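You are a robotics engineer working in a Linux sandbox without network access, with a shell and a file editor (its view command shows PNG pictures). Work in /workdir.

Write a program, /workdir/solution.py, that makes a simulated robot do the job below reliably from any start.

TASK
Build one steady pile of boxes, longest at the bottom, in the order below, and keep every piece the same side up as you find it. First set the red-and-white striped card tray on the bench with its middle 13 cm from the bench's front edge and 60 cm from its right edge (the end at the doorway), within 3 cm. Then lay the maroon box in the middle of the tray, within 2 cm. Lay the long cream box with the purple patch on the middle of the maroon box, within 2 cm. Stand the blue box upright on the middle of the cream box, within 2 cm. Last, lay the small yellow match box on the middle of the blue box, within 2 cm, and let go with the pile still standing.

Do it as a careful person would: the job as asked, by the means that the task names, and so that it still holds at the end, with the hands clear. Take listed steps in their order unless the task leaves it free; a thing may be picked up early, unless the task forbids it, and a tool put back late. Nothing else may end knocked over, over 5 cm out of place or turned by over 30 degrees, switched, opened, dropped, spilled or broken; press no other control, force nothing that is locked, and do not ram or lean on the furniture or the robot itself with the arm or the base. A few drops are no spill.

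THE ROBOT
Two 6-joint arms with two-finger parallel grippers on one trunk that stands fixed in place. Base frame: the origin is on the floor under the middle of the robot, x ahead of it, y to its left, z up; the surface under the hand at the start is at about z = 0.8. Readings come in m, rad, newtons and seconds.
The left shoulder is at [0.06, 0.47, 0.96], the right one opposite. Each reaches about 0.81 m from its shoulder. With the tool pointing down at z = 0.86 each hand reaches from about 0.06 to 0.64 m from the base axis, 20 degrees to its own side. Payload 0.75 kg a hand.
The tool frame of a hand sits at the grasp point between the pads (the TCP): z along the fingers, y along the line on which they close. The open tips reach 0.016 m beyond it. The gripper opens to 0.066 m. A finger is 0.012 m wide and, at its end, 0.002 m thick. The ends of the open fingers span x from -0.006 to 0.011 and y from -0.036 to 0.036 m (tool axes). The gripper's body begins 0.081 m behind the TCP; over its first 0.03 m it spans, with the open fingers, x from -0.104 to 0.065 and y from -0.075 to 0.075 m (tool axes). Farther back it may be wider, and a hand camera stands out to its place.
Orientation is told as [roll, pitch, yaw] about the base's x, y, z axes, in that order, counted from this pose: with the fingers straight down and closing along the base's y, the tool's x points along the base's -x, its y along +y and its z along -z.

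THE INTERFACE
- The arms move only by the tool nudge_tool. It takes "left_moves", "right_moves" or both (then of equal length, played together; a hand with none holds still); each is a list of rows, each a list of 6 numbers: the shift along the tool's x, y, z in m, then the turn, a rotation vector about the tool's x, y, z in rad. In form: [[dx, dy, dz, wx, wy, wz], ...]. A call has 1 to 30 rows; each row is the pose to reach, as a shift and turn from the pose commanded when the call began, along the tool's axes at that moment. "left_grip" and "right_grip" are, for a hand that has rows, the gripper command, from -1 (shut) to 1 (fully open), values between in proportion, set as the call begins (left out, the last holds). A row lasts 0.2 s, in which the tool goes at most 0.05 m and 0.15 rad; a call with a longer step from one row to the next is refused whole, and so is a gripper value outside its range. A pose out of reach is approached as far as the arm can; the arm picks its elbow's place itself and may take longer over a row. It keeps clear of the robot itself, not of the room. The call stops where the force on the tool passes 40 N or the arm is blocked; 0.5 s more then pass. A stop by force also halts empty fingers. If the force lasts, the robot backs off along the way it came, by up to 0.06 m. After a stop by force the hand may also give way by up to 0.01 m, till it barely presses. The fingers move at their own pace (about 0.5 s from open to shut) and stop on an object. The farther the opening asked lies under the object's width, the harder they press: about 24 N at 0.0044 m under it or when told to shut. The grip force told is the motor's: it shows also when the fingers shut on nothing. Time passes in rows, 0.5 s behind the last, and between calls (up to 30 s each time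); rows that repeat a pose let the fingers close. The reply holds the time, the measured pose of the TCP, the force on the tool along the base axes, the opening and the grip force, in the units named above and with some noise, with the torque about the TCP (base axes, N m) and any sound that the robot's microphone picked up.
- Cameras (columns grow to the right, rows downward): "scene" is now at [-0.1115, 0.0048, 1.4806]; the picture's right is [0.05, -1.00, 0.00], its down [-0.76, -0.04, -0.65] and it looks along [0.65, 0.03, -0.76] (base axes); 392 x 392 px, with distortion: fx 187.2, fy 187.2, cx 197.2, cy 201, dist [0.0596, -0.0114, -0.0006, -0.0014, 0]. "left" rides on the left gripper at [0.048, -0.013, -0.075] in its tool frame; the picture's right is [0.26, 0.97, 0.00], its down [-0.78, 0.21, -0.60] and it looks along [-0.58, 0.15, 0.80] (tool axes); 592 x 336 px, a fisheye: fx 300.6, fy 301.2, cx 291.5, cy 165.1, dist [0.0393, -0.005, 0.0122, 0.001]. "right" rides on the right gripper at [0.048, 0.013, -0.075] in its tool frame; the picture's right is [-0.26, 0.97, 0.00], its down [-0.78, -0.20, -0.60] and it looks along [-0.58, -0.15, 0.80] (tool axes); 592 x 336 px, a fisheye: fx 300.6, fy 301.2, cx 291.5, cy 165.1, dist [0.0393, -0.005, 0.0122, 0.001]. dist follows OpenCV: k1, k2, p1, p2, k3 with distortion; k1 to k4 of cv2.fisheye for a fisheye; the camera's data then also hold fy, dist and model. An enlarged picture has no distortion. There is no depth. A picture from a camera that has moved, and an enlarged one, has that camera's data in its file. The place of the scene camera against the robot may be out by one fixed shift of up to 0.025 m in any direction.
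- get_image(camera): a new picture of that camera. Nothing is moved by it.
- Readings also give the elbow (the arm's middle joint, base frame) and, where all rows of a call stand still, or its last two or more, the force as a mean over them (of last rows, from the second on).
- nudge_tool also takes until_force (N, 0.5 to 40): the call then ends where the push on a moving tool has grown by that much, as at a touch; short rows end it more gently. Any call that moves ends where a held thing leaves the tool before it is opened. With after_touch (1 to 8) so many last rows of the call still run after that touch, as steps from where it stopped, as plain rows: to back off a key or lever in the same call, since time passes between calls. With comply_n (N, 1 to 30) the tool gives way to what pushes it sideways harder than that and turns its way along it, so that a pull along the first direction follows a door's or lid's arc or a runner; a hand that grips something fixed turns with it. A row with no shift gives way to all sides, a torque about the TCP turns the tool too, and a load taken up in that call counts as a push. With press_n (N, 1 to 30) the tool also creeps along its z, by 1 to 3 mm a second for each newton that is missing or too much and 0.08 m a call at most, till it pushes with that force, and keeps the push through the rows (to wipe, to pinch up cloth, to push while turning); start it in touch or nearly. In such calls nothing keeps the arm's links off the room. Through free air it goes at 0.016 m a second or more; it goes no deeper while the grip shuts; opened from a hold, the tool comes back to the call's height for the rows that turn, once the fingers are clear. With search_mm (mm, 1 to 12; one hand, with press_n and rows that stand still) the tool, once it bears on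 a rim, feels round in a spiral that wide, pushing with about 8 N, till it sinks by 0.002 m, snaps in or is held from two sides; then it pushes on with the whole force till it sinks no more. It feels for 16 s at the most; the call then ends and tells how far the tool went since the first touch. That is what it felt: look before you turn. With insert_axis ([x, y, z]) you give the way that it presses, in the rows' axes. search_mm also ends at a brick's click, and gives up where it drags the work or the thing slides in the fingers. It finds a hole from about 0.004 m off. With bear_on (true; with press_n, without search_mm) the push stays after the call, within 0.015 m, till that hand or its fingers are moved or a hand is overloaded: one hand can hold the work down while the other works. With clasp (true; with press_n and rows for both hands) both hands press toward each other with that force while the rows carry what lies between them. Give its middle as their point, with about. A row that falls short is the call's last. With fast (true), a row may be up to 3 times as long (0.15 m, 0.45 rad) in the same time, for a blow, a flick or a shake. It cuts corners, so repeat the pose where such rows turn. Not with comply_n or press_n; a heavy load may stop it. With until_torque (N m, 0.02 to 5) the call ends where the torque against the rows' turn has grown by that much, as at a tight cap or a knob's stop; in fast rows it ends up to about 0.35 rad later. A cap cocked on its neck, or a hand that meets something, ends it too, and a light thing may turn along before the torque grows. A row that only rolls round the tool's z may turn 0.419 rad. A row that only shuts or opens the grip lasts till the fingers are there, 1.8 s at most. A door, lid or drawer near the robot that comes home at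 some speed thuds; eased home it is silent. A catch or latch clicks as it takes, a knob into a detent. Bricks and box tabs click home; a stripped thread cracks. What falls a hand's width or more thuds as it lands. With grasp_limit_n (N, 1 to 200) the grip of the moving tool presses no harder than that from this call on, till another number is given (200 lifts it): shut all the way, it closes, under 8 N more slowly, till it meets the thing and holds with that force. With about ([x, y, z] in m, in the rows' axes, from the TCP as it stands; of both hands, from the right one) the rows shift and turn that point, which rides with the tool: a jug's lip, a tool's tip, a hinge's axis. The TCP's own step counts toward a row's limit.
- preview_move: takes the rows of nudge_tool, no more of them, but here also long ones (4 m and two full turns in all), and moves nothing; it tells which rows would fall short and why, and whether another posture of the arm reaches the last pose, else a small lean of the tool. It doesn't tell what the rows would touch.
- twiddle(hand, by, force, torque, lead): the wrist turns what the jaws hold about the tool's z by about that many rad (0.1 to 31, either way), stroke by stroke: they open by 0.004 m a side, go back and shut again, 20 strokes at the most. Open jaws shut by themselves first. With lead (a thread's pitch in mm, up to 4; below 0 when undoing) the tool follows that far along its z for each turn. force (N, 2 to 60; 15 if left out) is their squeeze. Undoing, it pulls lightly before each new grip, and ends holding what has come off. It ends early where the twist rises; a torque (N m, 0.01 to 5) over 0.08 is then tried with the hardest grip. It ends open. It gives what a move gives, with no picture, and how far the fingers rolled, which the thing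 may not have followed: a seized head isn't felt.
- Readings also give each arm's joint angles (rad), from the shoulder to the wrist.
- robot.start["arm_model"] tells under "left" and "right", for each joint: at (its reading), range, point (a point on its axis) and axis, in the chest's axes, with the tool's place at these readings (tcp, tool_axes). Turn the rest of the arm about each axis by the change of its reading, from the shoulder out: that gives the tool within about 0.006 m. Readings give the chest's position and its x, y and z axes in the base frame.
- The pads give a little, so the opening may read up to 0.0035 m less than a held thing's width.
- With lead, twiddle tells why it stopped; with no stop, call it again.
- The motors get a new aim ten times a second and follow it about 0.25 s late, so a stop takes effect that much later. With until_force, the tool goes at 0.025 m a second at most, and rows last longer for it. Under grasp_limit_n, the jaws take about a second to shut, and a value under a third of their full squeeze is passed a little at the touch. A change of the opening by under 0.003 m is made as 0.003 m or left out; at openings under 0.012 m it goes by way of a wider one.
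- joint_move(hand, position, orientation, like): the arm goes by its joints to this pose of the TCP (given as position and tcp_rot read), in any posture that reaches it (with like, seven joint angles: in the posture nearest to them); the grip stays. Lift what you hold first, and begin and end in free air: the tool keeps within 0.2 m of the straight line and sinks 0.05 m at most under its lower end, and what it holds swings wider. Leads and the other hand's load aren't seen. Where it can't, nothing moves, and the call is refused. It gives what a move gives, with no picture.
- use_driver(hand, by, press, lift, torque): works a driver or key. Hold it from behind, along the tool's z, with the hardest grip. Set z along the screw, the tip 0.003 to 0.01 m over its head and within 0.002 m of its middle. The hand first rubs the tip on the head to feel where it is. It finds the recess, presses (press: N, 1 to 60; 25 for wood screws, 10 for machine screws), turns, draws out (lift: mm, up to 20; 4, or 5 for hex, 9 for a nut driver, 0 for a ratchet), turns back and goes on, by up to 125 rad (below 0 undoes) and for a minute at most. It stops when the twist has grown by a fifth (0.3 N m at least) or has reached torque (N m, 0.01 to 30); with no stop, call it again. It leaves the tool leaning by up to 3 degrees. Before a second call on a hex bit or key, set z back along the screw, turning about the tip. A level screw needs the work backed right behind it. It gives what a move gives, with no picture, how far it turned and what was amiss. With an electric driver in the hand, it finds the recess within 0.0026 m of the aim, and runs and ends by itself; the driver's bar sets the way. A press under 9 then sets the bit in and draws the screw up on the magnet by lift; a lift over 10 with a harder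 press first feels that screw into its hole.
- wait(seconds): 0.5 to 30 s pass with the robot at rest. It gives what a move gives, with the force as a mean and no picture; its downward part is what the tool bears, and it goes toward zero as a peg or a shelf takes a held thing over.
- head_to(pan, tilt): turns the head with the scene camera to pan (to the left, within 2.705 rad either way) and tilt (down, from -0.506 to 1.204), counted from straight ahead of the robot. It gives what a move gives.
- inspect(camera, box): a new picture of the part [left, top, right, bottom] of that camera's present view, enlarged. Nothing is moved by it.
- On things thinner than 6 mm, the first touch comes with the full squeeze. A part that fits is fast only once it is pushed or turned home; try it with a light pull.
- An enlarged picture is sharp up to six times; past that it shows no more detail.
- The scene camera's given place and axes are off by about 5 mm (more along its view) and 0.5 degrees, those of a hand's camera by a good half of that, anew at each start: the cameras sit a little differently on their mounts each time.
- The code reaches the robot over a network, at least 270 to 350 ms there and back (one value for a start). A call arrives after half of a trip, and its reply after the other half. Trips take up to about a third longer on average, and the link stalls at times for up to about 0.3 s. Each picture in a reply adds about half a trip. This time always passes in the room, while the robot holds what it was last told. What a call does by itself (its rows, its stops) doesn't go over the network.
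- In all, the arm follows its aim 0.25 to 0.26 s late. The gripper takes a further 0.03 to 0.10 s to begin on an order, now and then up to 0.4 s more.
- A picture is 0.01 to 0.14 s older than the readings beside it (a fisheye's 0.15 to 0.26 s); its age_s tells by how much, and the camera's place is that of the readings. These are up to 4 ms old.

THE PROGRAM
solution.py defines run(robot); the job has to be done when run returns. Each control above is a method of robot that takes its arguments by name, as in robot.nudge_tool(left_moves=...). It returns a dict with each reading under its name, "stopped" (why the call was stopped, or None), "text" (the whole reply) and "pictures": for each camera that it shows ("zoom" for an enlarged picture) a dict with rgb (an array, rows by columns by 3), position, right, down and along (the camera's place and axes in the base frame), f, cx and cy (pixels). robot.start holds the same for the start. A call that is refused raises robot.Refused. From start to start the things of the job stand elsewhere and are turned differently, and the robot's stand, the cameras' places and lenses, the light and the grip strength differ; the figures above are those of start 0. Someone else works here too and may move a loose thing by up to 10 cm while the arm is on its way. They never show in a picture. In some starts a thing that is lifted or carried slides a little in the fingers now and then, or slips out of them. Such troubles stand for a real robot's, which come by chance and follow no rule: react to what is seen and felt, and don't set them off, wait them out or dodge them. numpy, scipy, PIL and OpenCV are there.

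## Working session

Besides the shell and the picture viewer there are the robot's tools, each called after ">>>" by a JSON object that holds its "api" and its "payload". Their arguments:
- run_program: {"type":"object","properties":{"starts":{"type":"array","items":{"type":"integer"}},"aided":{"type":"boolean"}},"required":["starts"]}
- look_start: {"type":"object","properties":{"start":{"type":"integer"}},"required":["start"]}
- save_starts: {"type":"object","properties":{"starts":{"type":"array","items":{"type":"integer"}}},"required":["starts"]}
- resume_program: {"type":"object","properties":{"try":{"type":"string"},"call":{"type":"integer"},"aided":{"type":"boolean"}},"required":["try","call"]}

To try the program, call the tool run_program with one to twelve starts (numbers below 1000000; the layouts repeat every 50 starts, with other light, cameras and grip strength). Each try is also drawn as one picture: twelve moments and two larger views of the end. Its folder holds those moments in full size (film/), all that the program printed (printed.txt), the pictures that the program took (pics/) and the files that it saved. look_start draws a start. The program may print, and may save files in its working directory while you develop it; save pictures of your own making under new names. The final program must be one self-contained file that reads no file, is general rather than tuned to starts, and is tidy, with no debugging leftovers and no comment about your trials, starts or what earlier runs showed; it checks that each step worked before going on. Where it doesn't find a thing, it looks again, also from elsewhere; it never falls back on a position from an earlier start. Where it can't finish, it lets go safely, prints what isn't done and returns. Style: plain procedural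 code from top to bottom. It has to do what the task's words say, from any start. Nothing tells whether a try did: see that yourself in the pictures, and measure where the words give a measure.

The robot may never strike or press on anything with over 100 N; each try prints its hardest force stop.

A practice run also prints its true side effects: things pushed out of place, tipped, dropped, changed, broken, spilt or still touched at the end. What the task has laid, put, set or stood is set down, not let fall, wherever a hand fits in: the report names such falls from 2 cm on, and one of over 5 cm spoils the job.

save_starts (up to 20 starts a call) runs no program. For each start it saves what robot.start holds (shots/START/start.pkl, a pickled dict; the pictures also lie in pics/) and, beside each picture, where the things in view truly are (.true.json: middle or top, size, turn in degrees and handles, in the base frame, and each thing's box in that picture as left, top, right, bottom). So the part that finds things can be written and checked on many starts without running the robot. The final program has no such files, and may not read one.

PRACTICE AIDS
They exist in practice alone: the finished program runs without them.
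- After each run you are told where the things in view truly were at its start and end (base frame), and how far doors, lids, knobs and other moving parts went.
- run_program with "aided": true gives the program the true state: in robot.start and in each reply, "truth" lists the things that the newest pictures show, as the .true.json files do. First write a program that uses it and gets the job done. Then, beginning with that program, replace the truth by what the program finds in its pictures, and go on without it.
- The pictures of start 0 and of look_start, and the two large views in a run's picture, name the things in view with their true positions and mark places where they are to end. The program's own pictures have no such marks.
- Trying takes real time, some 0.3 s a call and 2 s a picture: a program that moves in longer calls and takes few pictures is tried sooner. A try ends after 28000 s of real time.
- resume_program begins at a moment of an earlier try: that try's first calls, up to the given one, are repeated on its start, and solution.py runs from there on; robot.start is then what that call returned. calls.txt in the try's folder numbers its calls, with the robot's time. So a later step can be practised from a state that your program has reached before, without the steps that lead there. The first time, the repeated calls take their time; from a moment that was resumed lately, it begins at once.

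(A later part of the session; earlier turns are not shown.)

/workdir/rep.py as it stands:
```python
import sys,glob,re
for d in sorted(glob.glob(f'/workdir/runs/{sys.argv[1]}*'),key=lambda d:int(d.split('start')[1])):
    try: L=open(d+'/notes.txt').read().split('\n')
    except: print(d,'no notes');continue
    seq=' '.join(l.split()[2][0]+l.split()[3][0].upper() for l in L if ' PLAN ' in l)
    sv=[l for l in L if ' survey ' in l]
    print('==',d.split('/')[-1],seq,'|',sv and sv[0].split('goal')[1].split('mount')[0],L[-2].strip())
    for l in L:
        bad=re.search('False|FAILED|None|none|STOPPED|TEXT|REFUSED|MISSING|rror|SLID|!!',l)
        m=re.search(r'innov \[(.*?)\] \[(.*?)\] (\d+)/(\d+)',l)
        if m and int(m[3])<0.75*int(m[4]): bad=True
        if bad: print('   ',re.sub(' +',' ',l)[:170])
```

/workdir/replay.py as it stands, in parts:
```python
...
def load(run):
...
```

>>> {"api": "run_program", "payload": {"starts": [11,13,14,16,17,18,19,20,21,22,23,24], "aided": true}}

```text
start 11: the program ran to its end; ended at 461 s after 299 calls; force stops 0; side effects: none; picture: runs/013_start11/film.png
truly, at the start (base frame, m): striped card tray middle [0.414, 0.259, 0.81], turned 0.0 degrees; bench front strip top [0.41, -0.02, 0.8], turned -90.0 degrees; maroon fuse box middle [0.425, -0.247, 0.82], turned -90.0 degrees; striped card tray top [0.414, 0.259, 0.802], turned 0.0 degrees; gasket shellac box middle [0.349, -0.326, 0.818], turned -90.0 degrees; blue spark plug box middle [0.474, -0.045, 0.844], turned -123.0 degrees; yellow match box middle [0.357, -0.003, 0.807], turned 149.0 degrees; black knurled idle screw middle [0.657, -0.23, 0.912], turned 168.0 degrees; hex key middle [0.575, -0.431, 0.807], turned -88.0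 degrees; teal solenoid coil middle [0.595, -0.302, 0.825], turned -125.0 degrees; green screwdriver middle [0.612, -0.516, 0.817], turned -107.0 degrees; thread tape spool middle [0.595, -0.19, 0.813], turned -80.0 degrees; knurled coil nut middle [0.655, -0.36, 0.811], turned -90.0 degrees; black-lidded gas reducer middle [0.733, -0.217, 0.857], turned 168.0 degrees
truly, at the end (base frame, m): striped card tray middle [0.403, -0.049, 0.81], turned -90.0 degrees; bench front strip top [0.41, -0.02, 0.8], turned -90.0 degrees; maroon fuse box middle [0.404, -0.049, 0.824], turned -89.0 degrees; striped card tray top [0.403, -0.049, 0.802], turned -90.0 degrees; gasket shellac box middle [0.405, -0.047, 0.862], turned -90.0 degrees; blue spark plug box middle [0.405, -0.048, 0.924], turned -90.0 degrees; yellow match box middle [0.404, -0.047, 0.975], turned 179.0 degrees; hex key middle [0.575, -0.431, 0.807], turned -88.0 degrees; teal solenoid coil middle [0.595, -0.302, 0.825], turned -125.0 degrees; cotton waste wad middle [0.622, 0.458, 0.82]; green screwdriver middle [0.612, -0.516, 0.817], turned -107.0 degrees; black knurled idle screw middle [0.657, -0.23, 0.912], turned 168.0 degrees
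The pile is built and the hands are clear.

start 13: the program ran to its end; ended at 521 s after 329 calls; force stops 0; side effects: none; picture: runs/013_start13/film.png
truly, at the start (base frame, m): striped card tray middle [0.296, 0.142, 0.81], turned 0.0 degrees; bench front strip top [0.36, -0.02, 0.8], turned -90.0 degrees; maroon fuse box middle [0.419, -0.316, 0.82], turned -90.0 degrees; striped card tray top [0.296, 0.142, 0.802], turned 0.0 degrees; gasket shellac box middle [0.355, -0.306, 0.818], turned -90.0 degrees; blue spark plug box middle [0.447, 0.058, 0.844], turned -149.0 degrees; yellow match box middle [0.366, -0.034, 0.807], turned -41.0 degrees; teal solenoid coil middle [0.545, -0.302, 0.825], turned -125.0 degrees; hex key middle [0.525, -0.431, 0.807], turned -88.0 degrees; green screwdriver middle [0.562, -0.516, 0.817], turned -107.0 degrees; knurled coil nut middle [0.605, -0.36, 0.811], turned -90.0 degrees; thread tape spool middle [0.545, -0.19, 0.813], turned -80.0 degrees; floral cloth middle [0.668, 0.128, 0.804], its own corners [[0.484, 0.334, 0.801], [0.499, -0.08, 0.801], [0.843, -0.08, 0.801], [0.827, 0.344, 0.801]], 84% lying open; black-lidded gas reducer middle [0.683, -0.217, 0.857], turned 168.0 degrees; 19 mm spanner middle [0.655, -0.487, 0.809], turned -87.0 degrees
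truly, at the end (base frame, m): striped card tray middle [0.361, -0.053, 0.81], turned -90.0 degrees; bench front strip top [0.36, -0.02, 0.8], turned -90.0 degrees; maroon fuse box middle [0.363, -0.051, 0.824], turned -87.0 degrees; striped card tray top [0.361, -0.053, 0.802], turned -90.0 degrees; gasket shellac box middle [0.361, -0.056, 0.862], turned -86.0 degrees; blue spark plug box middle [0.363, -0.055, 0.924], turned -176.0 degrees; yellow match box middle [0.362, -0.056, 0.975], turned 5.0 degrees; hex key middle [0.525, -0.431, 0.807], turned -88.0 degrees; teal solenoid coil middle [0.545, -0.302, 0.825], turned -125.0 degrees; cotton waste wad middle [0.572, 0.458, 0.82]; green screwdriver middle [0.562, -0.516, 0.817], turned -107.0 degrees; black knurled idle screw middle [0.607, -0.23, 0.912], turned 168.0 degrees; knurled coil nut middle [0.605, -0.36, 0.811], turned -90.0 degrees; thread tape spool middle [0.545, -0.19, 0.813], turned -80.0 degrees
truly, parts that move: probe rod slides from -85 (shut) to 0 (open) mm: -0 at the start, -0 to -0 on the way, -0 at the end
The pile is built and the hands are clear.

start 14: the program ran to its end; ended at 846 s after 533 calls; force stops 0; side effects: none; picture: runs/013_start14/film.png
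truly, at the start (base frame, m): striped card tray middle [0.487, 0.309, 0.81], turned 0.0 degrees; bench front strip top [0.46, 0.03, 0.8], turned -90.0 degrees; maroon fuse box middle [0.457, -0.237, 0.82], turned -90.0 degrees; striped card tray top [0.487, 0.309, 0.802], turned 0.0 degrees; gasket shellac box middle [0.353, -0.244, 0.818], turned -90.0 degrees; blue spark plug box middle [0.485, 0.04, 0.844], turned 12.0 degrees; yellow match box middle [0.434, 0.13, 0.807], turned 126.0 degrees
truly, at the end (base frame, m): striped card tray middle [0.457, 0.0, 0.81], turned -90.0 degrees; bench front strip top [0.46, 0.03, 0.8], turned -90.0 degrees; maroon fuse box middle [0.458, 0.001, 0.824], turned -90.0 degrees; striped card tray top [0.457, 0.0, 0.802], turned -90.0 degrees; gasket shellac box middle [0.468, 0.003, 0.862], turned -90.0 degrees; blue spark plug box middle [0.479, -0.281, 0.844], turned -31.0 degrees; yellow match box middle [0.496, 0.636, 0.807], turned 150.0 degrees; hex key middle [0.625, -0.381, 0.807], turned -88.0 degrees
truly, parts that move: vice jaw slides from 0 (shut) to 80 (open) mm: 0 at the start, 0 to 0 on the way, 0 at the end; probe rod slides from -85 (shut) to 0 (open) mm: -0 at the start, -0 to -0 on the way, -0 at the end; vice screw bar turns from 0 (shut) to 200 (open) degrees: 0 at the start, 0 to 0 on the way, 0 at the end
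Stopped because the blue piece would not stay in its place. Not in the pile: blue, yellow.

start 16: the program ran to its end; ended at 591 s after 376 calls; force stops 0; side effects: none; picture: runs/013_start16/film.png
truly, at the start (base frame, m): striped card tray middle [0.431, 0.216, 0.81], turned 0.0 degrees; bench front strip top [0.41, 0.03, 0.8], turned -90.0 degrees; maroon fuse box middle [0.498, -0.216, 0.82], turned -90.0 degrees; striped card tray top [0.431, 0.216, 0.802], turned 0.0 degrees; gasket shellac box middle [0.432, -0.234, 0.818], turned -90.0 degrees; blue spark plug box middle [0.458, 0.104, 0.844], turned -150.0 degrees; yellow match box middle [0.331, 0.028, 0.807], turned -179.0 degrees; black knurled idle screw middle [0.657, -0.181, 0.912], turned 168.0 degrees; teal solenoid coil middle [0.595, -0.252, 0.825], turned -125.0 degrees; thread tape spool middle [0.595, -0.14, 0.813], turned -80.0 degrees; hex key middle [0.575, -0.381, 0.807], turned -88.0 degrees
truly, at the end (base frame, m): striped card tray middle [0.411, 0.004, 0.81], turned -90.0 degrees; bench front strip top [0.41, 0.03, 0.8], turned -90.0 degrees; maroon fuse box middle [0.412, 0.005, 0.824], turned -90.0 degrees; striped card tray top [0.411, 0.004, 0.802], turned -90.0 degrees; gasket shellac box middle [0.412, 0.006, 0.862], turned -90.0 degrees; blue spark plug box middle [0.41, 0.007, 0.924], turned -179.0 degrees; yellow match box middle [0.411, 0.008, 0.975], turned 106.0 degrees; hex key middle [0.575, -0.381, 0.807], turned -88.0 degrees; cotton waste wad middle [0.622, 0.508, 0.82]; green screwdriver middle [0.612, -0.466, 0.817], turned -107.0 degrees; teal solenoid coil middle [0.595, -0.252, 0.825], turned -125.0 degrees
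truly, parts that move: probe rod slides from -85 (shut) to 0 (open) mm: -0 at the start, -0 to -0 on the way, -0 at the end; vice jaw slides from 0 (shut) to 80 (open) mm: 0 at the start, 0 to 0 on the way, 0 at the end; vice screw bar turns from 0 (shut) to 200 (open) degrees: 0 at the start, 0 to 0 on the way, 0 at the end
The pile is built and the hands are clear.

start 17: the program ran to its end; ended at 558 s after 387 calls; force stops 0; side effects: none; picture: runs/013_start17/film.png
truly, at the start (base frame, m): striped card tray middle [0.389, 0.189, 0.81], turned 0.0 degrees; bench front strip top [0.36, 0.03, 0.8], turned -90.0 degrees; maroon fuse box middle [0.381, -0.222, 0.82], turned -90.0 degrees; striped card tray top [0.389, 0.189, 0.802], turned 0.0 degrees; gasket shellac box middle [0.317, -0.243, 0.818], turned -90.0 degrees; blue spark plug box middle [0.427, 0.043, 0.844], turned -115.0 degrees; yellow match box middle [0.306, 0.036, 0.807], turned -50.0 degrees; thread tape spool middle [0.545, -0.14, 0.813], turned -80.0 degrees; black knurled idle screw middle [0.607, -0.181, 0.912], turned 168.0 degrees; teal solenoid coil middle [0.545, -0.252, 0.825], turned -125.0 degrees; floral cloth middle [0.668, 0.178, 0.804], its own corners [[0.484, 0.384, 0.801], [0.499, -0.03, 0.801], [0.843, -0.03, 0.801], [0.827, 0.394, 0.801]], 84% lying open; black-lidded gas reducer middle [0.683, -0.168, 0.857], turned 168.0 degrees; hex key middle [0.525, -0.381, 0.807], turned -88.0 degrees; knurled coil nut middle [0.605, -0.31, 0.811], turned -90.0 degrees
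truly, at the end (base frame, m): striped card tray middle [0.356, 0.001, 0.81], turned -90.0 degrees; bench front strip top [0.36, 0.03, 0.8], turned -90.0 degrees; maroon fuse box middle [0.359, 0.004, 0.824], turned -90.0 degrees; striped card tray top [0.356, 0.001, 0.802], turned -90.0 degrees; gasket shellac box middle [0.36, 0.006, 0.862], turned -90.0 degrees; blue spark plug box middle [0.36, 0.007, 0.924], turned -180.0 degrees; yellow match box middle [0.361, 0.007, 0.975], turned 90.0 degrees; hex key middle [0.525, -0.381, 0.807], turned -88.0 degrees; cotton waste wad middle [0.572, 0.508, 0.82]; green screwdriver middle [0.562, -0.466, 0.817], turned -107.0 degrees; teal solenoid coil middle [0.545, -0.252, 0.825], turned -125.0 degrees; black knurled idle screw middle [0.607, -0.181, 0.912], turned 168.0 degrees; knurled coil nut middle [0.605, -0.31, 0.811], turned -90.0 degrees
truly, parts that move: probe rod slides from -85 (shut) to 0 (open) mm: -0 at the start, -0 to -0 on the way, -0 at the end
The pile is built and the hands are clear.

start 18: the program ran to its end; ended at 529 s after 342 calls; force stops 0; side effects: none; picture: runs/013_start18/film.png
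truly, at the start (base frame, m): striped card tray middle [0.474, 0.319, 0.81], turned 0.0 degrees; bench front strip top [0.46, 0.08, 0.8], turned -90.0 degrees; maroon fuse box middle [0.517, -0.164, 0.82], turned -90.0 degrees; striped card tray top [0.474, 0.319, 0.802], turned 0.0 degrees; gasket shellac box middle [0.427, -0.134, 0.818], turned -90.0 degrees; blue spark plug box middle [0.465, 0.193, 0.844], turned -3.0 degrees; yellow match box middle [0.448, 0.066, 0.807], turned 50.0 degrees; thread tape spool middle [0.645, -0.09, 0.813], turned -80.0 degrees; teal solenoid coil middle [0.645, -0.202, 0.825], turned -125.0 degrees; black knurled idle screw middle [0.707, -0.13, 0.912], turned 168.0 degrees; hex key middle [0.625, -0.331, 0.807], turned -88.0 degrees
truly, at the end (base frame, m): striped card tray middle [0.456, 0.051, 0.81], turned -90.0 degrees; bench front strip top [0.46, 0.08, 0.8], turned -90.0 degrees; maroon fuse box middle [0.458, 0.052, 0.824], turned -90.0 degrees; striped card tray top [0.456, 0.051, 0.802], turned -90.0 degrees; gasket shellac box middle [0.458, 0.053, 0.862], turned -90.0 degrees; blue spark plug box middle [0.46, 0.054, 0.924], turned -75.0 degrees; yellow match box middle [0.463, 0.054, 0.975], turned -74.0 degrees; hex key middle [0.625, -0.331, 0.807], turned -88.0 degrees
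truly, parts that move: probe rod slides from -85 (shut) to 0 (open) mm: -0 at the start, -0 to -0 on the way, -0 at the end
The pile is built and the hands are clear.

start 19: the program ran to its end; ended at 532 s after 325 calls; force stops 0; side effects: none; picture: runs/013_start19/film.png
truly, at the start (base frame, m): striped card tray middle [0.314, 0.402, 0.81], turned 0.0 degrees; bench front strip top [0.36, 0.08, 0.8], turned -90.0 degrees; maroon fuse box middle [0.393, -0.227, 0.82], turned -90.0 degrees; striped card tray top [0.314, 0.402, 0.802], turned 0.0 degrees; gasket shellac box middle [0.242, -0.141, 0.818], turned -90.0 degrees; blue spark plug box middle [0.448, 0.107, 0.844], turned -84.0 degrees; yellow match box middle [0.297, 0.084, 0.807], turned -106.0 degrees; black knurled idle screw middle [0.607, -0.13, 0.912], turned 168.0 degrees; teal solenoid coil middle [0.545, -0.202, 0.825], turned -125.0 degrees; thread tape spool middle [0.545, -0.09, 0.813], turned -80.0 degrees; floral cloth middle [0.668, 0.228, 0.804], its own corners [[0.484, 0.434, 0.801], [0.499, 0.02, 0.801], [0.843, 0.02, 0.801], [0.827, 0.444, 0.801]], 84% lying open; hex key middle [0.525, -0.331, 0.807], turned -88.0 degrees; knurled coil nut middle [0.605, -0.26, 0.811], turned -90.0 degrees; green screwdriver middle [0.562, -0.416, 0.817], turned -107.0 degrees; black-lidded gas reducer middle [0.683, -0.117, 0.857], turned 168.0 degrees
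truly, at the end (base frame, m): striped card tray middle [0.356, 0.049, 0.81], turned -90.0 degrees; bench front strip top [0.36, 0.08, 0.8], turned -90.0 degrees; maroon fuse box middle [0.358, 0.051, 0.824], turned -90.0 degrees; striped card tray top [0.356, 0.049, 0.802], turned -90.0 degrees; gasket shellac box middle [0.357, 0.051, 0.862], turned -89.0 degrees; blue spark plug box middle [0.356, 0.05, 0.924], turned -179.0 degrees; yellow match box middle [0.354, 0.05, 0.975], turned -89.0 degrees; hex key middle [0.525, -0.331, 0.807], turned -88.0 degrees; green screwdriver middle [0.562, -0.416, 0.817], turned -107.0 degrees; cotton waste wad middle [0.572, 0.558, 0.82]; teal solenoid coil middle [0.545, -0.202, 0.825], turned -125.0 degrees
truly, parts that move: probe rod slides from -85 (shut) to 0 (open) mm: -0 at the start, -0 to -0 on the way, -0 at the end; vice jaw slides from 0 (shut) to 80 (open) mm: 0 at the start, 0 to 0 on the way, 0 at the end; vice screw bar turns from 0 (shut) to 200 (open) degrees: 0 at the start, 0 to 0 on the way, 0 at the end; red test key slides from 0 (shut) to 4 (open) mm: -0 at the start, -0 to -0 on the way, -0 at the end
The pile is built and the hands are clear.

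start 20: the program ran to its end; ended at 470 s after 304 calls; force stops 0; side effects: none; picture: runs/013_start20/film.png
truly, at the start (base frame, m): striped card tray middle [0.376, 0.222, 0.81], turned 0.0 degrees; bench front strip top [0.41, 0.03, 0.8], turned -90.0 degrees; maroon fuse box middle [0.432, -0.242, 0.82], turned -90.0 degrees; striped card tray top [0.376, 0.222, 0.802], turned 0.0 degrees; gasket shellac box middle [0.315, -0.203, 0.818], turned -90.0 degrees; blue spark plug box middle [0.433, 0.119, 0.844], turned -121.0 degrees; yellow match box middle [0.4, 0.012, 0.807], turned 177.0 degrees; black knurled idle screw middle [0.657, -0.18, 0.912], turned 168.0 degrees; teal solenoid coil middle [0.595, -0.252, 0.825], turned -125.0 degrees; hex key middle [0.575, -0.381, 0.807], turned -88.0 degrees; thread tape spool middle [0.595, -0.14, 0.813], turned -80.0 degrees; knurled coil nut middle [0.655, -0.31, 0.811], turned -90.0 degrees; green screwdriver middle [0.612, -0.466, 0.817], turned -107.0 degrees; black-lidded gas reducer middle [0.733, -0.167, 0.857], turned 168.0 degrees; floral cloth middle [0.718, 0.178, 0.804], its own corners [[0.534, 0.384, 0.801], [0.549, -0.03, 0.801], [0.893, -0.03, 0.801], [0.877, 0.394, 0.801]], 84% lying open
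truly, at the end (base frame, m): striped card tray middle [0.411, 0.001, 0.81], turned -90.0 degrees; bench front strip top [0.41, 0.03, 0.8], turned -90.0 degrees; maroon fuse box middle [0.412, 0.001, 0.824], turned -90.0 degrees; striped card tray top [0.411, 0.001, 0.802], turned -90.0 degrees; gasket shellac box middle [0.411, 0.002, 0.862], turned -90.0 degrees; blue spark plug box middle [0.412, 0.002, 0.924], turned -165.0 degrees; yellow match box middle [0.412, 0.003, 0.975], turned 106.0 degrees; hex key middle [0.575, -0.381, 0.807], turned -88.0 degrees; cotton waste wad middle [0.622, 0.508, 0.82]; green screwdriver middle [0.612, -0.466, 0.817], turned -107.0 degrees
truly, parts that move: probe rod slides from -85 (shut) to 0 (open) mm: -0 at the start, -0 to -0 on the way, -0 at the end; vice jaw slides from 0 (shut) to 80 (open) mm: 0 at the start, 0 to 0 on the way, 0 at the end; vice screw bar turns from 0 (shut) to 200 (open) degrees: 0 at the start, 0 to 0 on the way, 0 at the end
The pile is built and the hands are clear.

start 21: the program ran to its end; ended at 539 s after 335 calls; force stops 0; side effects: none; picture: runs/013_start21/film.png
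truly, at the start (base frame, m): striped card tray middle [0.425, 0.377, 0.81], turned 0.0 degrees; bench front strip top [0.41, 0.08, 0.8], turned -90.0 degrees; maroon fuse box middle [0.445, -0.121, 0.82], turned -90.0 degrees; striped card tray top [0.425, 0.377, 0.802], turned 0.0 degrees; gasket shellac box middle [0.353, -0.163, 0.818], turned -90.0 degrees; blue spark plug box middle [0.504, 0.224, 0.844], turned -2.0 degrees; yellow match box middle [0.397, 0.084, 0.807], turned -102.0 degrees; thread tape spool middle [0.595, -0.09, 0.813], turned -80.0 degrees; teal solenoid coil middle [0.595, -0.202, 0.825], turned -125.0 degrees; black knurled idle screw middle [0.657, -0.13, 0.912], turned 168.0 degrees; hex key middle [0.575, -0.331, 0.807], turned -88.0 degrees; knurled coil nut middle [0.655, -0.26, 0.811], turned -90.0 degrees; black-lidded gas reducer middle [0.733, -0.117, 0.857], turned 168.0 degrees; green screwdriver middle [0.612, -0.416, 0.817], turned -107.0 degrees
truly, at the end (base frame, m): striped card tray middle [0.41, 0.049, 0.81], turned -91.0 degrees; bench front strip top [0.41, 0.08, 0.8], turned -90.0 degrees; maroon fuse box middle [0.412, 0.049, 0.824], turned -91.0 degrees; striped card tray top [0.41, 0.049, 0.802], turned -91.0 degrees; gasket shellac box middle [0.411, 0.05, 0.862], turned -91.0 degrees; blue spark plug box middle [0.41, 0.05, 0.924], turned -91.0 degrees; yellow match box middle [0.409, 0.052, 0.975], turned -75.0 degrees; hex key middle [0.575, -0.331, 0.807], turned -88.0 degrees; green screwdriver middle [0.612, -0.416, 0.817], turned -107.0 degrees
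truly, parts that move: vice jaw slides from 0 (shut) to 80 (open) mm: 0 at the start, 0 to 0 on the way, 0 at the end; probe rod slides from -85 (shut) to 0 (open) mm: -0 at the start, -0 to -0 on the way, -0 at the end; vice screw bar turns from 0 (shut) to 200 (open) degrees: 0 at the start, 0 to 0 on the way, 0 at the end; red test key slides from 0 (shut) to 4 (open) mm: -0 at the start, -0 to -0 on the way, -0 at the end; tester mains switch turns from -22 (shut) to 22 (open) degrees: -22 at the start, -22 to -22 on the way, -22 at the end
The pile is built and the hands are clear.

start 22: the program ran to its end; ended at 500 s after 311 calls; force stops 0; side effects: none; picture: runs/013_start22/film.png
truly, at the start (base frame, m): striped card tray middle [0.431, 0.275, 0.81], turned 0.0 degrees; bench front strip top [0.41, 0.03, 0.8], turned -90.0 degrees; maroon fuse box middle [0.481, -0.195, 0.82], turned -90.0 degrees; striped card tray top [0.431, 0.275, 0.802], turned 0.0 degrees; gasket shellac box middle [0.374, -0.229, 0.818], turned -90.0 degrees; blue spark plug box middle [0.396, -0.005, 0.844], turned -125.0 degrees; yellow match box middle [0.316, -0.01, 0.807], turned -131.0 degrees; black knurled idle screw middle [0.657, -0.18, 0.912], turned 168.0 degrees; teal solenoid coil middle [0.595, -0.252, 0.825], turned -125.0 degrees; thread tape spool middle [0.595, -0.14, 0.813], turned -80.0 degrees; hex key middle [0.575, -0.381, 0.807], turned -88.0 degrees; knurled coil nut middle [0.655, -0.31, 0.811], turned -90.0 degrees; green screwdriver middle [0.612, -0.466, 0.817], turned -107.0 degrees; black-lidded gas reducer middle [0.733, -0.167, 0.857], turned 168.0 degrees
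truly, at the end (base frame, m): striped card tray middle [0.41, 0.001, 0.81], turned -90.0 degrees; bench front strip top [0.41, 0.03, 0.8], turned -90.0 degrees; maroon fuse box middle [0.41, 0.0, 0.824], turned -90.0 degrees; striped card tray top [0.41, 0.001, 0.802], turned -90.0 degrees; gasket shellac box middle [0.411, 0.0, 0.862], turned -90.0 degrees; blue spark plug box middle [0.41, 0.0, 0.924], turned -164.0 degrees; yellow match box middle [0.411, 0.003, 0.975], turned -105.0 degrees; hex key middle [0.575, -0.381, 0.807], turned -88.0 degrees; green screwdriver middle [0.612, -0.466, 0.817], turned -107.0 degrees
truly, parts that move: probe rod slides from -85 (shut) to 0 (open) mm: -0 at the start, -0 to -0 on the way, -0 at the end
The pile is built and the hands are clear.

start 23: the program ran to its end; ended at 482 s after 301 calls; force stops 0; side effects: none; picture: runs/013_start23/film.png
truly, at the start (base frame, m): striped card tray middle [0.446, 0.266, 0.81], turned 0.0 degrees; bench front strip top [0.46, 0.03, 0.8], turned -90.0 degrees; maroon fuse box middle [0.528, -0.282, 0.82], turned -90.0 degrees; striped card tray top [0.446, 0.266, 0.802], turned 0.0 degrees; gasket shellac box middle [0.38, -0.276, 0.818], turned -90.0 degrees; blue spark plug box middle [0.468, 0.08, 0.844], turned 28.0 degrees; yellow match box middle [0.354, -0.023, 0.807], turned -44.0 degrees; teal solenoid coil middle [0.645, -0.252, 0.825], turned -125.0 degrees; thread tape spool middle [0.645, -0.14, 0.813], turned -80.0 degrees; black knurled idle screw middle [0.707, -0.181, 0.912], turned 168.0 degrees; hex key middle [0.625, -0.381, 0.807], turned -88.0 degrees; knurled coil nut middle [0.705, -0.31, 0.811], turned -90.0 degrees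; green screwdriver middle [0.662, -0.466, 0.817], turned -107.0 degrees; black-lidded gas reducer middle [0.783, -0.168, 0.857], turned 168.0 degrees
truly, at the end (base frame, m): striped card tray middle [0.458, 0.0, 0.81], turned -90.0 degrees; bench front strip top [0.46, 0.03, 0.8], turned -90.0 degrees; maroon fuse box middle [0.46, 0.001, 0.824], turned -90.0 degrees; striped card tray top [0.458, 0.0, 0.802], turned -90.0 degrees; gasket shellac box middle [0.46, 0.002, 0.862], turned -90.0 degrees; blue spark plug box middle [0.46, 0.002, 0.924], turned -75.0 degrees; yellow match box middle [0.459, 0.002, 0.975], turned 75.0 degrees; hex key middle [0.625, -0.381, 0.807], turned -88.0 degrees
truly, parts that move: probe rod slides from -85 (shut) to 0 (open) mm: -0 at the start, -0 to -0 on the way, -0 at the end
The pile is built and the hands are clear.

start 24: the program ran to its end; ended at 497 s after 324 calls; force stops 0; side effects: none; picture: runs/013_start24/film.png
truly, at the start (base frame, m): striped card tray middle [0.374, 0.214, 0.81], turned 0.0 degrees; bench front strip top [0.41, -0.02, 0.8], turned -90.0 degrees; maroon fuse box middle [0.431, -0.234, 0.82], turned -90.0 degrees; striped card tray top [0.374, 0.214, 0.802], turned 0.0 degrees; gasket shellac box middle [0.351, -0.277, 0.818], turned -90.0 degrees; blue spark plug box middle [0.435, 0.021, 0.844], turned -7.0 degrees; yellow match box middle [0.352, 0.108, 0.807], turned 175.0 degrees; black knurled idle screw middle [0.657, -0.23, 0.912], turned 168.0 degrees; teal solenoid coil middle [0.595, -0.302, 0.825], turned -125.0 degrees; thread tape spool middle [0.595, -0.19, 0.813], turned -80.0 degrees; hex key middle [0.575, -0.431, 0.807], turned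 -88.0 degrees; knurled coil nut middle [0.655, -0.36, 0.811], turned -90.0 degrees; green screwdriver middle [0.612, -0.516, 0.817], turned -107.0 degrees; black-lidded gas reducer middle [0.733, -0.217, 0.857], turned 168.0 degrees
truly, at the end (base frame, m): striped card tray middle [0.407, -0.046, 0.81], turned -90.0 degrees; bench front strip top [0.41, -0.02, 0.8], turned -90.0 degrees; maroon fuse box middle [0.407, -0.045, 0.824], turned -90.0 degrees; striped card tray top [0.407, -0.046, 0.802], turned -90.0 degrees; gasket shellac box middle [0.407, -0.044, 0.862], turned -90.0 degrees; blue spark plug box middle [0.406, -0.044, 0.924], turned 1.0 degrees; yellow match box middle [0.407, -0.045, 0.975], turned 104.0 degrees; hex key middle [0.575, -0.431, 0.807], turned -88.0 degrees; teal solenoid coil middle [0.595, -0.302, 0.825], turned -125.0 degrees; cotton waste wad middle [0.622, 0.458, 0.82]; green screwdriver middle [0.612, -0.516, 0.817], turned -107.0 degrees; black knurled idle screw middle [0.657, -0.23, 0.912], turned 168.0 degrees
truly, parts that move: probe rod slides from -85 (shut) to 0 (open) mm: -0 at the start, -0 to -0 on the way, -0 at the end
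The pile is built and the hands are clear.
```

```bash
cd /workdir && python3 rep.py 013
```

```text
== 013_start11 bR yR tL mR cR bR yR |  [408.9 -60.  800. ] yaw 0.0  299 cpu 29 clock 458.5
== 013_start13 bL yR tL mR cR bL yR |  [357.4 -47.9 800. ] yaw 0.2  329 cpu 31 clock 518.0
== 013_start14 bL yL tL mR mR cR bL bR cL cL cL cL cR |  [457.7 -10.  800. ] yaw 0.0  533 cpu 53 clock 843.2
    151 still_there maroon False
    151 pick_up False width 0.066
== 013_start16 bL bL yL tL mR cR cR bL yL |  [409.  14. 800.] yaw 0.0  376 cpu 40 clock 587.4
     43 sight FAILED left innov [-1.1 -1.1 0.4] [ 0.3 -0.5 0.1] 17/64 c0.00
     44 pick_up False width 0.0659
    218 STOPPED stopped in row 6 (right hand): the held thing left the tool; the commanded pose is now the measured one
    218 TEXT ['stopped in row 6 (right hand): the held thing left the tool; the commanded pose is now the measured one']
    218 set_down False
== 013_start17 bL yR tL mR cR bL yR |  [369.9  -5.9 800. ] yaw 0.2  387 cpu 35 clock 555.0
== 013_start18 bL bL yL tL mR cR bL yL |  [457.4  48.  800. ] yaw 0.0  342 cpu 33 clock 525.8
     43 sight FAILED left innov [-0.3 0.7 -0.8] [-0.1 0.1 0.1] 11/74 c0.12
     44 pick_up False width 0.0661
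== 013_start19 bL yL yL tL mR cL bL yL |  [361.7  53.9 800. ] yaw -0.2  325 cpu 33 clock 528.5
     80 sight FAILED left innov [0.1 0.2 0.8] [ 0.1 -0.1 -0.3] 13/63 c0.05
     81 pick_up False width 0.0579
== 013_start20 bL yL tL mR cR bL yL |  [425.3   8.  800. ] yaw 0.0  304 cpu 29 clock 467.1
== 013_start21 bL yL tL mR cR bL bL yL |  [405.7  62.  800. ] yaw 0.0  335 cpu 33 clock 535.2
    230 sight FAILED left innov [-0.4 1.3 0.7] [-0.1 0. 0.2] 18/63 c0.00
    231 pick_up False width 0.0658
== 013_start22 bL yR tL mR cR bL yR |  [421.3   4.1 800. ] yaw 0.2  311 cpu 30 clock 496.6
== 013_start23 bL yR tL mR cR bL yR |  [469.4  -1.9 800. ] yaw 0.5  301 cpu 30 clock 478.9
== 013_start24 bR yL tL mR cR bR yL |  [411.9 -54.  800. ] yaw 0.0  324 cpu 30 clock 493.7
```

```bash
cd /workdir && sed -n '/^19[0-9]/,/^36/p' runs/013_start14/notes.txt | grep -v 'seen yellow\|seen tray\|settle True\|sight  ' | cut -c1-165 | sed 's/  */ /g' | head -70; echo; grep -A22 '^19. PLAN' runs/013_start16/notes.txt | cut -c1-165| sed 's/  */ /g'
```

```text
190 touch [-1.3 1.6 1.6] [-12.5, -12.6, 5.1]
193 load maroon [456.9 -7.5 825.2] yaw 90.0 tilt 0.7 | err [ 0.9 -9.5 0.2] yaw 0.0 truetilt 1 39/43 c1.00 78/79 c0.80 w 0.0542
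193 set_down True
204 seen cream [ 353.7 -254.6 818. ] yaw 90.2 tilt 0.0 | err [ 0.7 -10.6 0. ] yaw 0.2 truetilt 0 70/70 c0.66
204 seen blue [478.9 491.4 843.7] yaw -120.0 tilt 0.0 | err [ 0.9 -6.6 -0.3] yaw -0.0 truetilt 0 58/58 c0.98
204 seen maroon [457.6 -7.7 823.5] yaw 90.3 tilt 0.0 | err [ 1.6 -8.7 -0.5] yaw 0.3 truetilt 0 67/67 c0.90
204 PLAN cream right cost 2.3 lean 30 head 90>90 reach 0.319>0.545 bend 0.42>0.74 open 0.054 to [457.6 -7.7 861.5] 
207 still_there cream True
214 pick_up True width 0.0307
217 load cream [ 355.4 -253.7 835.6] yaw 90.3 tilt 0.6 | err [ 1.4 -10.7 -0.4] yaw 0.3 truetilt 1 27/28 c0.69 41/41 c0.77 w 0.0307
222 load cream [457.9 -6.1 870.3] yaw 89.8 tilt 1.1 | err [ 0.9 -9.1 0.3] yaw -0.2 truetilt 1 27/28 c0.82 67/67 c0.80 w 0.0307
225 touch [1.2 1.6 0.6] [5.5, 4.1, 8.9]
228 load cream [458.6 -6.4 862. ] yaw 90.7 tilt 0.3 | err [ 0.6 -9.4 -0. ] yaw -0.3 truetilt 0 26/28 c0.84 65/65 c0.88 w 0.0307
228 set_down True
240 seen cream [459.3 -6.2 861.5] yaw 90.5 tilt 0.0 | err [ 1.3 -9.2 -0.5] yaw 0.5 truetilt 0 62/62 c1.00
240 seen blue [478.9 491.4 843.7] yaw -120.0 tilt 0.0 | err [ 0.9 -6.6 -0.3] yaw 0.0 truetilt 0 58/58 c0.99
240 seen maroon [457.9 -6.9 823.5] yaw 89.9 tilt 0.0 | err [ 0.9 -8.9 -0.5] yaw -0.1 truetilt 0 45/45 c0.87
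240 PLAN blue left cost 3.0 lean 35 head 60>-75 reach 0.377>0.542 bend 0.51>0.73 open 0.066 to [459.3 -6.2 923.1] 
243 still_there blue True
254 pick_up True width 0.0495
257 load blue [476.7 491.9 857.9] yaw -119.8 tilt 1.0 | err [ 0.7 -6.1 -1.1] yaw 0.2 truetilt 1 50/50 c1.00 21/21 c1.00 w 0.0495
263 load blue [459.3 -4.9 945.4] yaw 105.4 tilt 0.9 | err [ 1.3 -9.9 0.4] yaw -0.6 truetilt 1 50/50 c1.00 66/67 c1.00 w 0.0495
270 load blue [460.8 -4.4 927.8] yaw 105.5 tilt 0.9 | err [ 2.8 -9.4 -1.2] yaw -0.5 truetilt 0 39/48 c0.79 66/67 c1.00 w 0.0495
274 load blue [459.6 -6.2 931.9] yaw 105.1 tilt 0.9 | err [ 1.6 -9.2 -1.1] yaw -0.9 truetilt 1 41/49 c0.89 67/68 c1.00 w 0.0495
279 touch [-1. -2.3 -0.4] [4.5, -5.1, 7.3]
282 load blue [456.8 -8.9 925. ] yaw 105.7 tilt 0.6 | err [ 0.8 -9.9 1. ] yaw -0.3 truetilt 1 50/50 c1.00 67/68 c1.00 w 0.0495
282 set_down True
293 seen cream [460.1 -7.4 861.5] yaw 90.2 tilt 0.0 | err [ 1.1 -9.4 -0.5] yaw 0.2 truetilt 0 45/45 c0.87
293 seen blue [458.9 -9.5 923.1] yaw 106.5 tilt 0.0 | err [ 1.9 -9.5 -0.9] yaw 0.5 truetilt 0 59/60 c1.00
293 seen maroon [471.4 -6.8 823.5] yaw 89.9 tilt 0.0 | err [13.4 -7.8 -0.5] yaw -0.1 truetilt 0 39/42 c1.00
297 PLAN blue right cost 5.9 lean 35 head 17>60 reach 0.539>0.378 bend 0.73>0.37 open 0.066 to [ 477.7 -290. 843.6] 
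300 still_there blue True
306 pick_up True width 0.0455
309 load blue [458.7 -10.4 933.1] yaw 106.2 tilt 0.7 | err [ 2.7 -9.4 -0.9] yaw 0.2 truetilt 1 46/48 c1.00 17/17 c1.00 w 0.0455
312 load blue [ 476.1 -290. 862.3] yaw 150.6 tilt 0.6 | err [ 1.1 -10. 0.3] yaw 0.6 truetilt 1 46/48 c0.94 26/26 c1.00 w 0.0455
315 load blue [ 477.9 -290.9 851.3] yaw 150.4 tilt 0.3 | err [ 0.9 -9.9 0.3] yaw 0.4 truetilt 0 47/49 c0.95 26/26 c1.00 w 0.0455
317 touch [ 2.1 -0.3 -0.3] [-5.5, -2.9, 5.6]
319 load blue [ 480.2 -290.2 843.9] yaw 149.6 tilt 0.1 | err [ 1.2 -10.2 -0.1] yaw 0.6 truetilt 0 47/48 c0.94 26/26 c1.00 w 0.0455
319 set_down True
329 seen cream [460.2 -7.2 861.5] yaw 90.1 tilt 0.0 | err [ 1.2 -9.2 -0.5] yaw 0.1 truetilt 0 62/62 c1.00
329 seen blue [ 480.4 -290.9 843.7] yaw 148.7 tilt 0.0 | err [ 1.4 -9.9 -0.3] yaw -0.3 truetilt 0 42/43 c1.00
329 seen maroon [471.5 -6.3 823.5] yaw 90.0 tilt 0.0 | err [13.5 -7.3 -0.5] yaw 0.0 truetilt 0 37/42 c1.00
333 PLAN cream left cost 6.3 lean 35 head -90>-90 reach 0.544>0.412 bend 0.67>0.51 open 0.054 to [457.7 250. 818. ] 
336 still_there cream True
347 pick_up True width 0.0307
350 load cream [459.2 -8.1 875.1] yaw 89.3 tilt 0.2 | err [ 2.2 -10.1 -0.9] yaw -0.7 truetilt 0 27/28 c0.93 39/39 c1.00 w 0.0307
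353 load cream [455.6 248.8 835.1] yaw 89.8 tilt 0.4 | err [ 2.6 -8.2 -1.9] yaw -0.2 truetilt 0 29/29 c0.91 40/40 c1.00 w 0.0307
356 load cream [459.9 249.2 827.1] yaw 89.9 tilt 0.6 | err [ 1.9 -7.8 -1.9] yaw -0.1 truetilt 0 27/27 c0.92 40/40 c1.00 w 0.0307
358 touch [-1.1 0.6 -0.9] [3.7, -0.5, 5.7]
360 load cream [455.6 250.5 816.9] yaw 89.9 tilt 0.1 | err [ 1.6 -7.5 -1.1] yaw -0.1 truetilt 0 29/29 c0.96 40/40 c1.00 w 0.0307
```

```bash
cd /workdir && sed -n '/^36[0-9]/,$p' runs/013_start14/notes.txt | grep  'PLAN\|seen maroon\|seen cream' | cut -c1-165 | sed 's/  */ /g' | head -30; echo; awk '$1>=200 && $1<=232' runs/013_start16/notes.txt | grep -v 'seen [ytbm]'| cut -c1-165| sed 's/  */ /g'; H=420 python3 replay.py 013_start14 239-239,292-292,367-369 fit_thing
```

```text
371 seen cream [454.3 250.1 818. ] yaw 90.3 tilt 0.0 | err [ 0.3 -7.9 -0. ] yaw 0.3 truetilt 0 66/66 c0.99
371 seen maroon [458.8 -7.4 823.5] yaw 89.7 tilt 0.0 | err [ 0.8 -8.4 -0.5] yaw -0.3 truetilt 0 66/67 c0.87
371 PLAN cream left cost 2.6 lean 35 head -90>-90 reach 0.408>0.544 bend 0.50>0.67 open 0.054 to [458.8 -7.4 861.5] 
412 seen cream [459.9 -7.9 861.5] yaw 90.2 tilt 0.0 | err [ 1.9 -9.9 -0.5] yaw 0.2 truetilt 0 62/62 c1.00
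412 seen maroon [471.4 -6.9 823.5] yaw 89.9 tilt 0.0 | err [13.4 -7.9 -0.5] yaw -0.1 truetilt 0 39/42 c1.00
416 PLAN cream left cost 6.3 lean 35 head -90>-90 reach 0.544>0.412 bend 0.67>0.51 open 0.054 to [457.7 250. 818. ] 
452 seen cream [456.5 249.9 818. ] yaw 90.7 tilt 0.0 | err [ 0.5 -8.1 -0. ] yaw -0.3 truetilt 0 66/66 c0.99
452 seen maroon [459. -8.1 823.5] yaw 89.8 tilt 0.0 | err [ 1. -9.1 -0.5] yaw -0.2 truetilt 0 67/67 c0.87
452 PLAN cream left cost 2.6 lean 35 head -89>-90 reach 0.410>0.544 bend 0.50>0.67 open 0.054 to [459. -8.1 861.5] 
493 seen cream [458.7 -8.5 861.5] yaw 90.2 tilt 0.0 | err [ 1.7 -9.5 -0.5] yaw 0.2 truetilt 0 62/62 c1.00
493 seen maroon [470.8 -7.7 823.5] yaw 89.9 tilt 0.0 | err [12.8 -7.7 -0.5] yaw -0.1 truetilt 0 38/41 c1.00
493 PLAN cream right cost 2.1 lean 35 head 90>90 reach 0.534>0.543 bend 0.65>0.67 open 0.054 to [470.8 -7.7 861.5] 
533 seen cream [469.2 -6.4 861.5] yaw 90.0 tilt 0.0 | err [ 1.2 -9.4 -0.5] yaw 0.0 truetilt 0 60/61 c1.00
533 seen maroon [459.1 -8. 823.5] yaw 89.8 tilt 0.0 | err [ 1.1 -9. -0.5] yaw -0.2 truetilt 0 46/47 c0.76

203 seen cream [ 430.7 -222.3 818. ] yaw 90.2 tilt 0.0 | err [-1.3 11.7 0. ] yaw 0.2 truetilt 0 63/64 c0.95
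203 PLAN cream right cost 1.8 lean 25 head 90>90 reach 0.409>0.542 bend 0.59>0.79 open 0.054 to [410.9 16.4 861.5] 
206 still_there cream True
207 sight right innov [ 0. 0.8 -0.5] [0.1 0. 0.2] 58/58 c1.00
209 settle True [0.6 0.1 0.2] 0.1
210 sight right innov [0. 0.5 0.3] [-0. 0.1 0.1] 42/42 c1.00
212 settle True [ 0.5 -0.2 0.3] 0.2
213 settle True [0.7 0.9 0.2] 0.3
214 pick_up True width 0.0308
217 load cream [ 426.3 -217.9 828.8] yaw 89.8 tilt 0.2 | err [-9.7 14.1 10.8] yaw -0.2 truetilt 0 25/27 c0.72 37/41 c0.85 w 0.0308
218 STOPPED stopped in row 6 (right hand): the held thing left the tool; the commanded pose is now the measured one
218 TEXT ['stopped in row 6 (right hand): the held thing left the tool; the commanded pose is now the measured one']
218 set_down False
5 pictures
```

View /workdir/v/a.png

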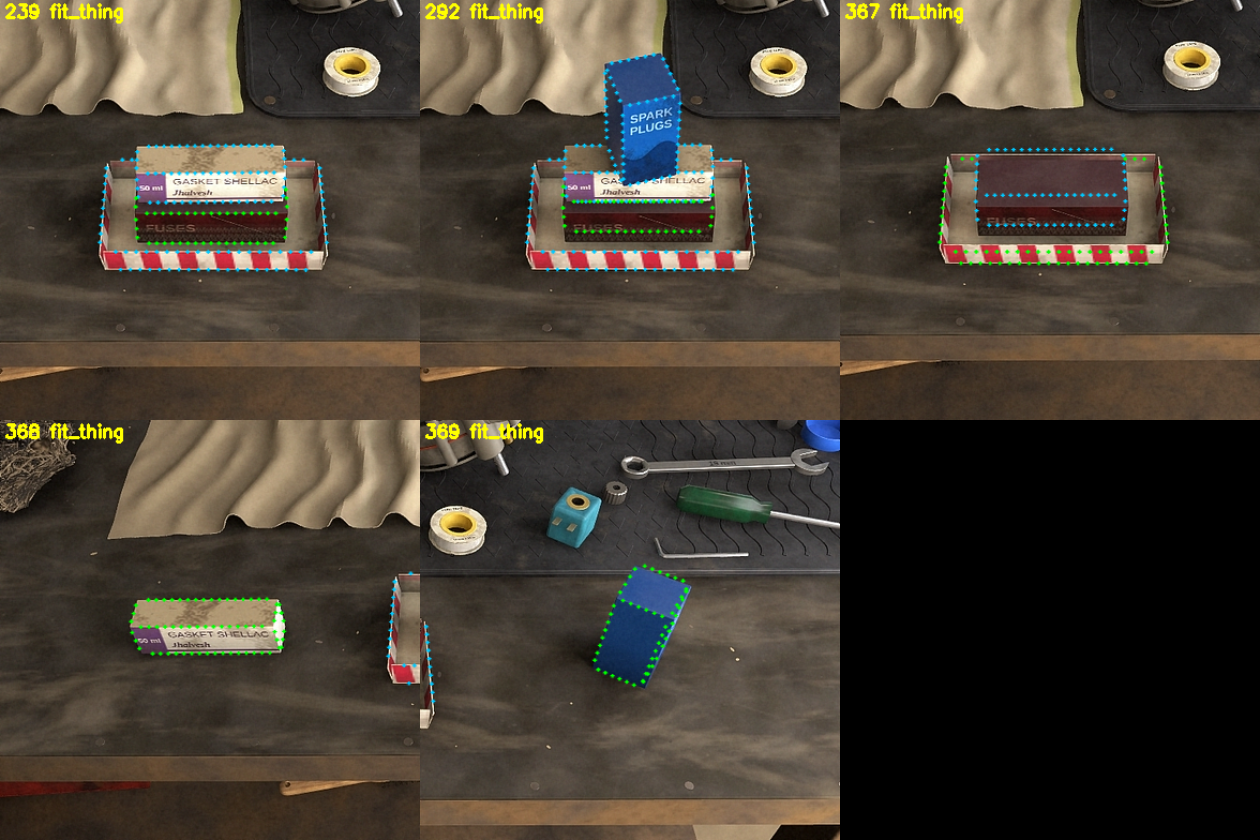

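```bash
cd /workdir && H=400 python3 replay.py 013_start16 210-217,228-229 sight_load,sight_hand,fit_thing; python3 - <<'E'
from replay import *
s,log=load('runs/013_start16')
for k in range(211,224):
    n,a,r=log[k-1]
    t=[t for t in r.get('truth') or [] if 'shellac' in t['name']]
    print(k,n,len(a.get('right_moves',[])),r.get('right_position'),r.get('right_gripper_width'),r.get('right_grasp_force'),r.get('right_wrist_force'),t and (t[0]['centre'],t[0].get('tilt')))
print(log[217][2]['text'][:400])
E
```

```text
3 pictures
211 nudge_tool 3 [0.4327, -0.2502, 0.8648] 0.054 0.0 [2.4, -0.4, 4.8] ([0.432, -0.234, 0.818], 0)
212 nudge_tool 2 [0.4349, -0.2487, 0.8647] 0.054 0.0 [-12.6, -4.0, 1.7] ([0.432, -0.234, 0.818], 0)
213 nudge_tool 8 [0.435, -0.2331, 0.8332] 0.054 0.2 [3.3, -0.1, 5.2] ([0.432, -0.234, 0.818], 0)
214 nudge_tool 4 [0.4346, -0.2324, 0.8329] 0.0308 21.0 [5.9, 0.2, 6.9] ([0.432, -0.234, 0.818], 0)
215 nudge_tool 5 [0.4377, -0.231, 0.8523] 0.0308 20.8 [-0.7, -0.5, -8.7] ([0.435, -0.233, 0.837], 0)
216 get_image 0 None None None None ([0.436, -0.233, 0.837], 0)
217 inspect 0 None None None None ([0.436, -0.232, 0.818], 0)
218 nudge_tool 17 [0.4349, -0.1692, 0.8771] 0.0 15.8 [-4.3, -1.4, -1.7] ([0.436, -0.209, 0.818], 0)
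219 nudge_tool 2 [0.4366, -0.169, 0.8772] 0.0 15.8 [9.6, 4.9, -0.1] ([0.436, -0.209, 0.818], 0)
220 nudge_tool 4 [0.4365, -0.1691, 0.8772] 0.0535 0.1 [5.6, 3.7, -2.2] ([0.436, -0.209, 0.818], 0)
221 nudge_tool 14 [0.4368, -0.1966, 0.9362] 0.0535 0.1 [-0.2, 0.4, -8.4] ([0.436, -0.209, 0.818], 0)
222 nudge_tool 23 [0.3207, -0.3961, 1.0788] 0.0535 0.1 [1.5, 1.6, -8.0] ([0.436, -0.209, 0.818], 0)
223 nudge_tool 6 [0.3007, -0.435, 1.1027] 0.0535 0.1 [1.4, 1.0, -6.5] ([0.436, -0.209, 0.818], 0)
clock: 328.4
left_position: [0.3006, 0.4075, 1.108]
left_tcp_rot: [-0.003, -0.049, -0.016]
left_wrist_force: [4.4, -0.5, 5.3]
left_wrist_torque: [0.12, 0.26, 0.01]
left_gripper_width: 0.0659
left_grasp_force: 0.1
left_joint angles: [0.262, -0.384, 0.0, 1.798, -0.009, 1.681, 0.244]
left_elbow: [0.0052, 0.4849, 1.26]
right_position: [0.4349, -0.1692, 0.8771]
right_tcp_rot: [-0.003, -0.463, 1.506]
ri
```

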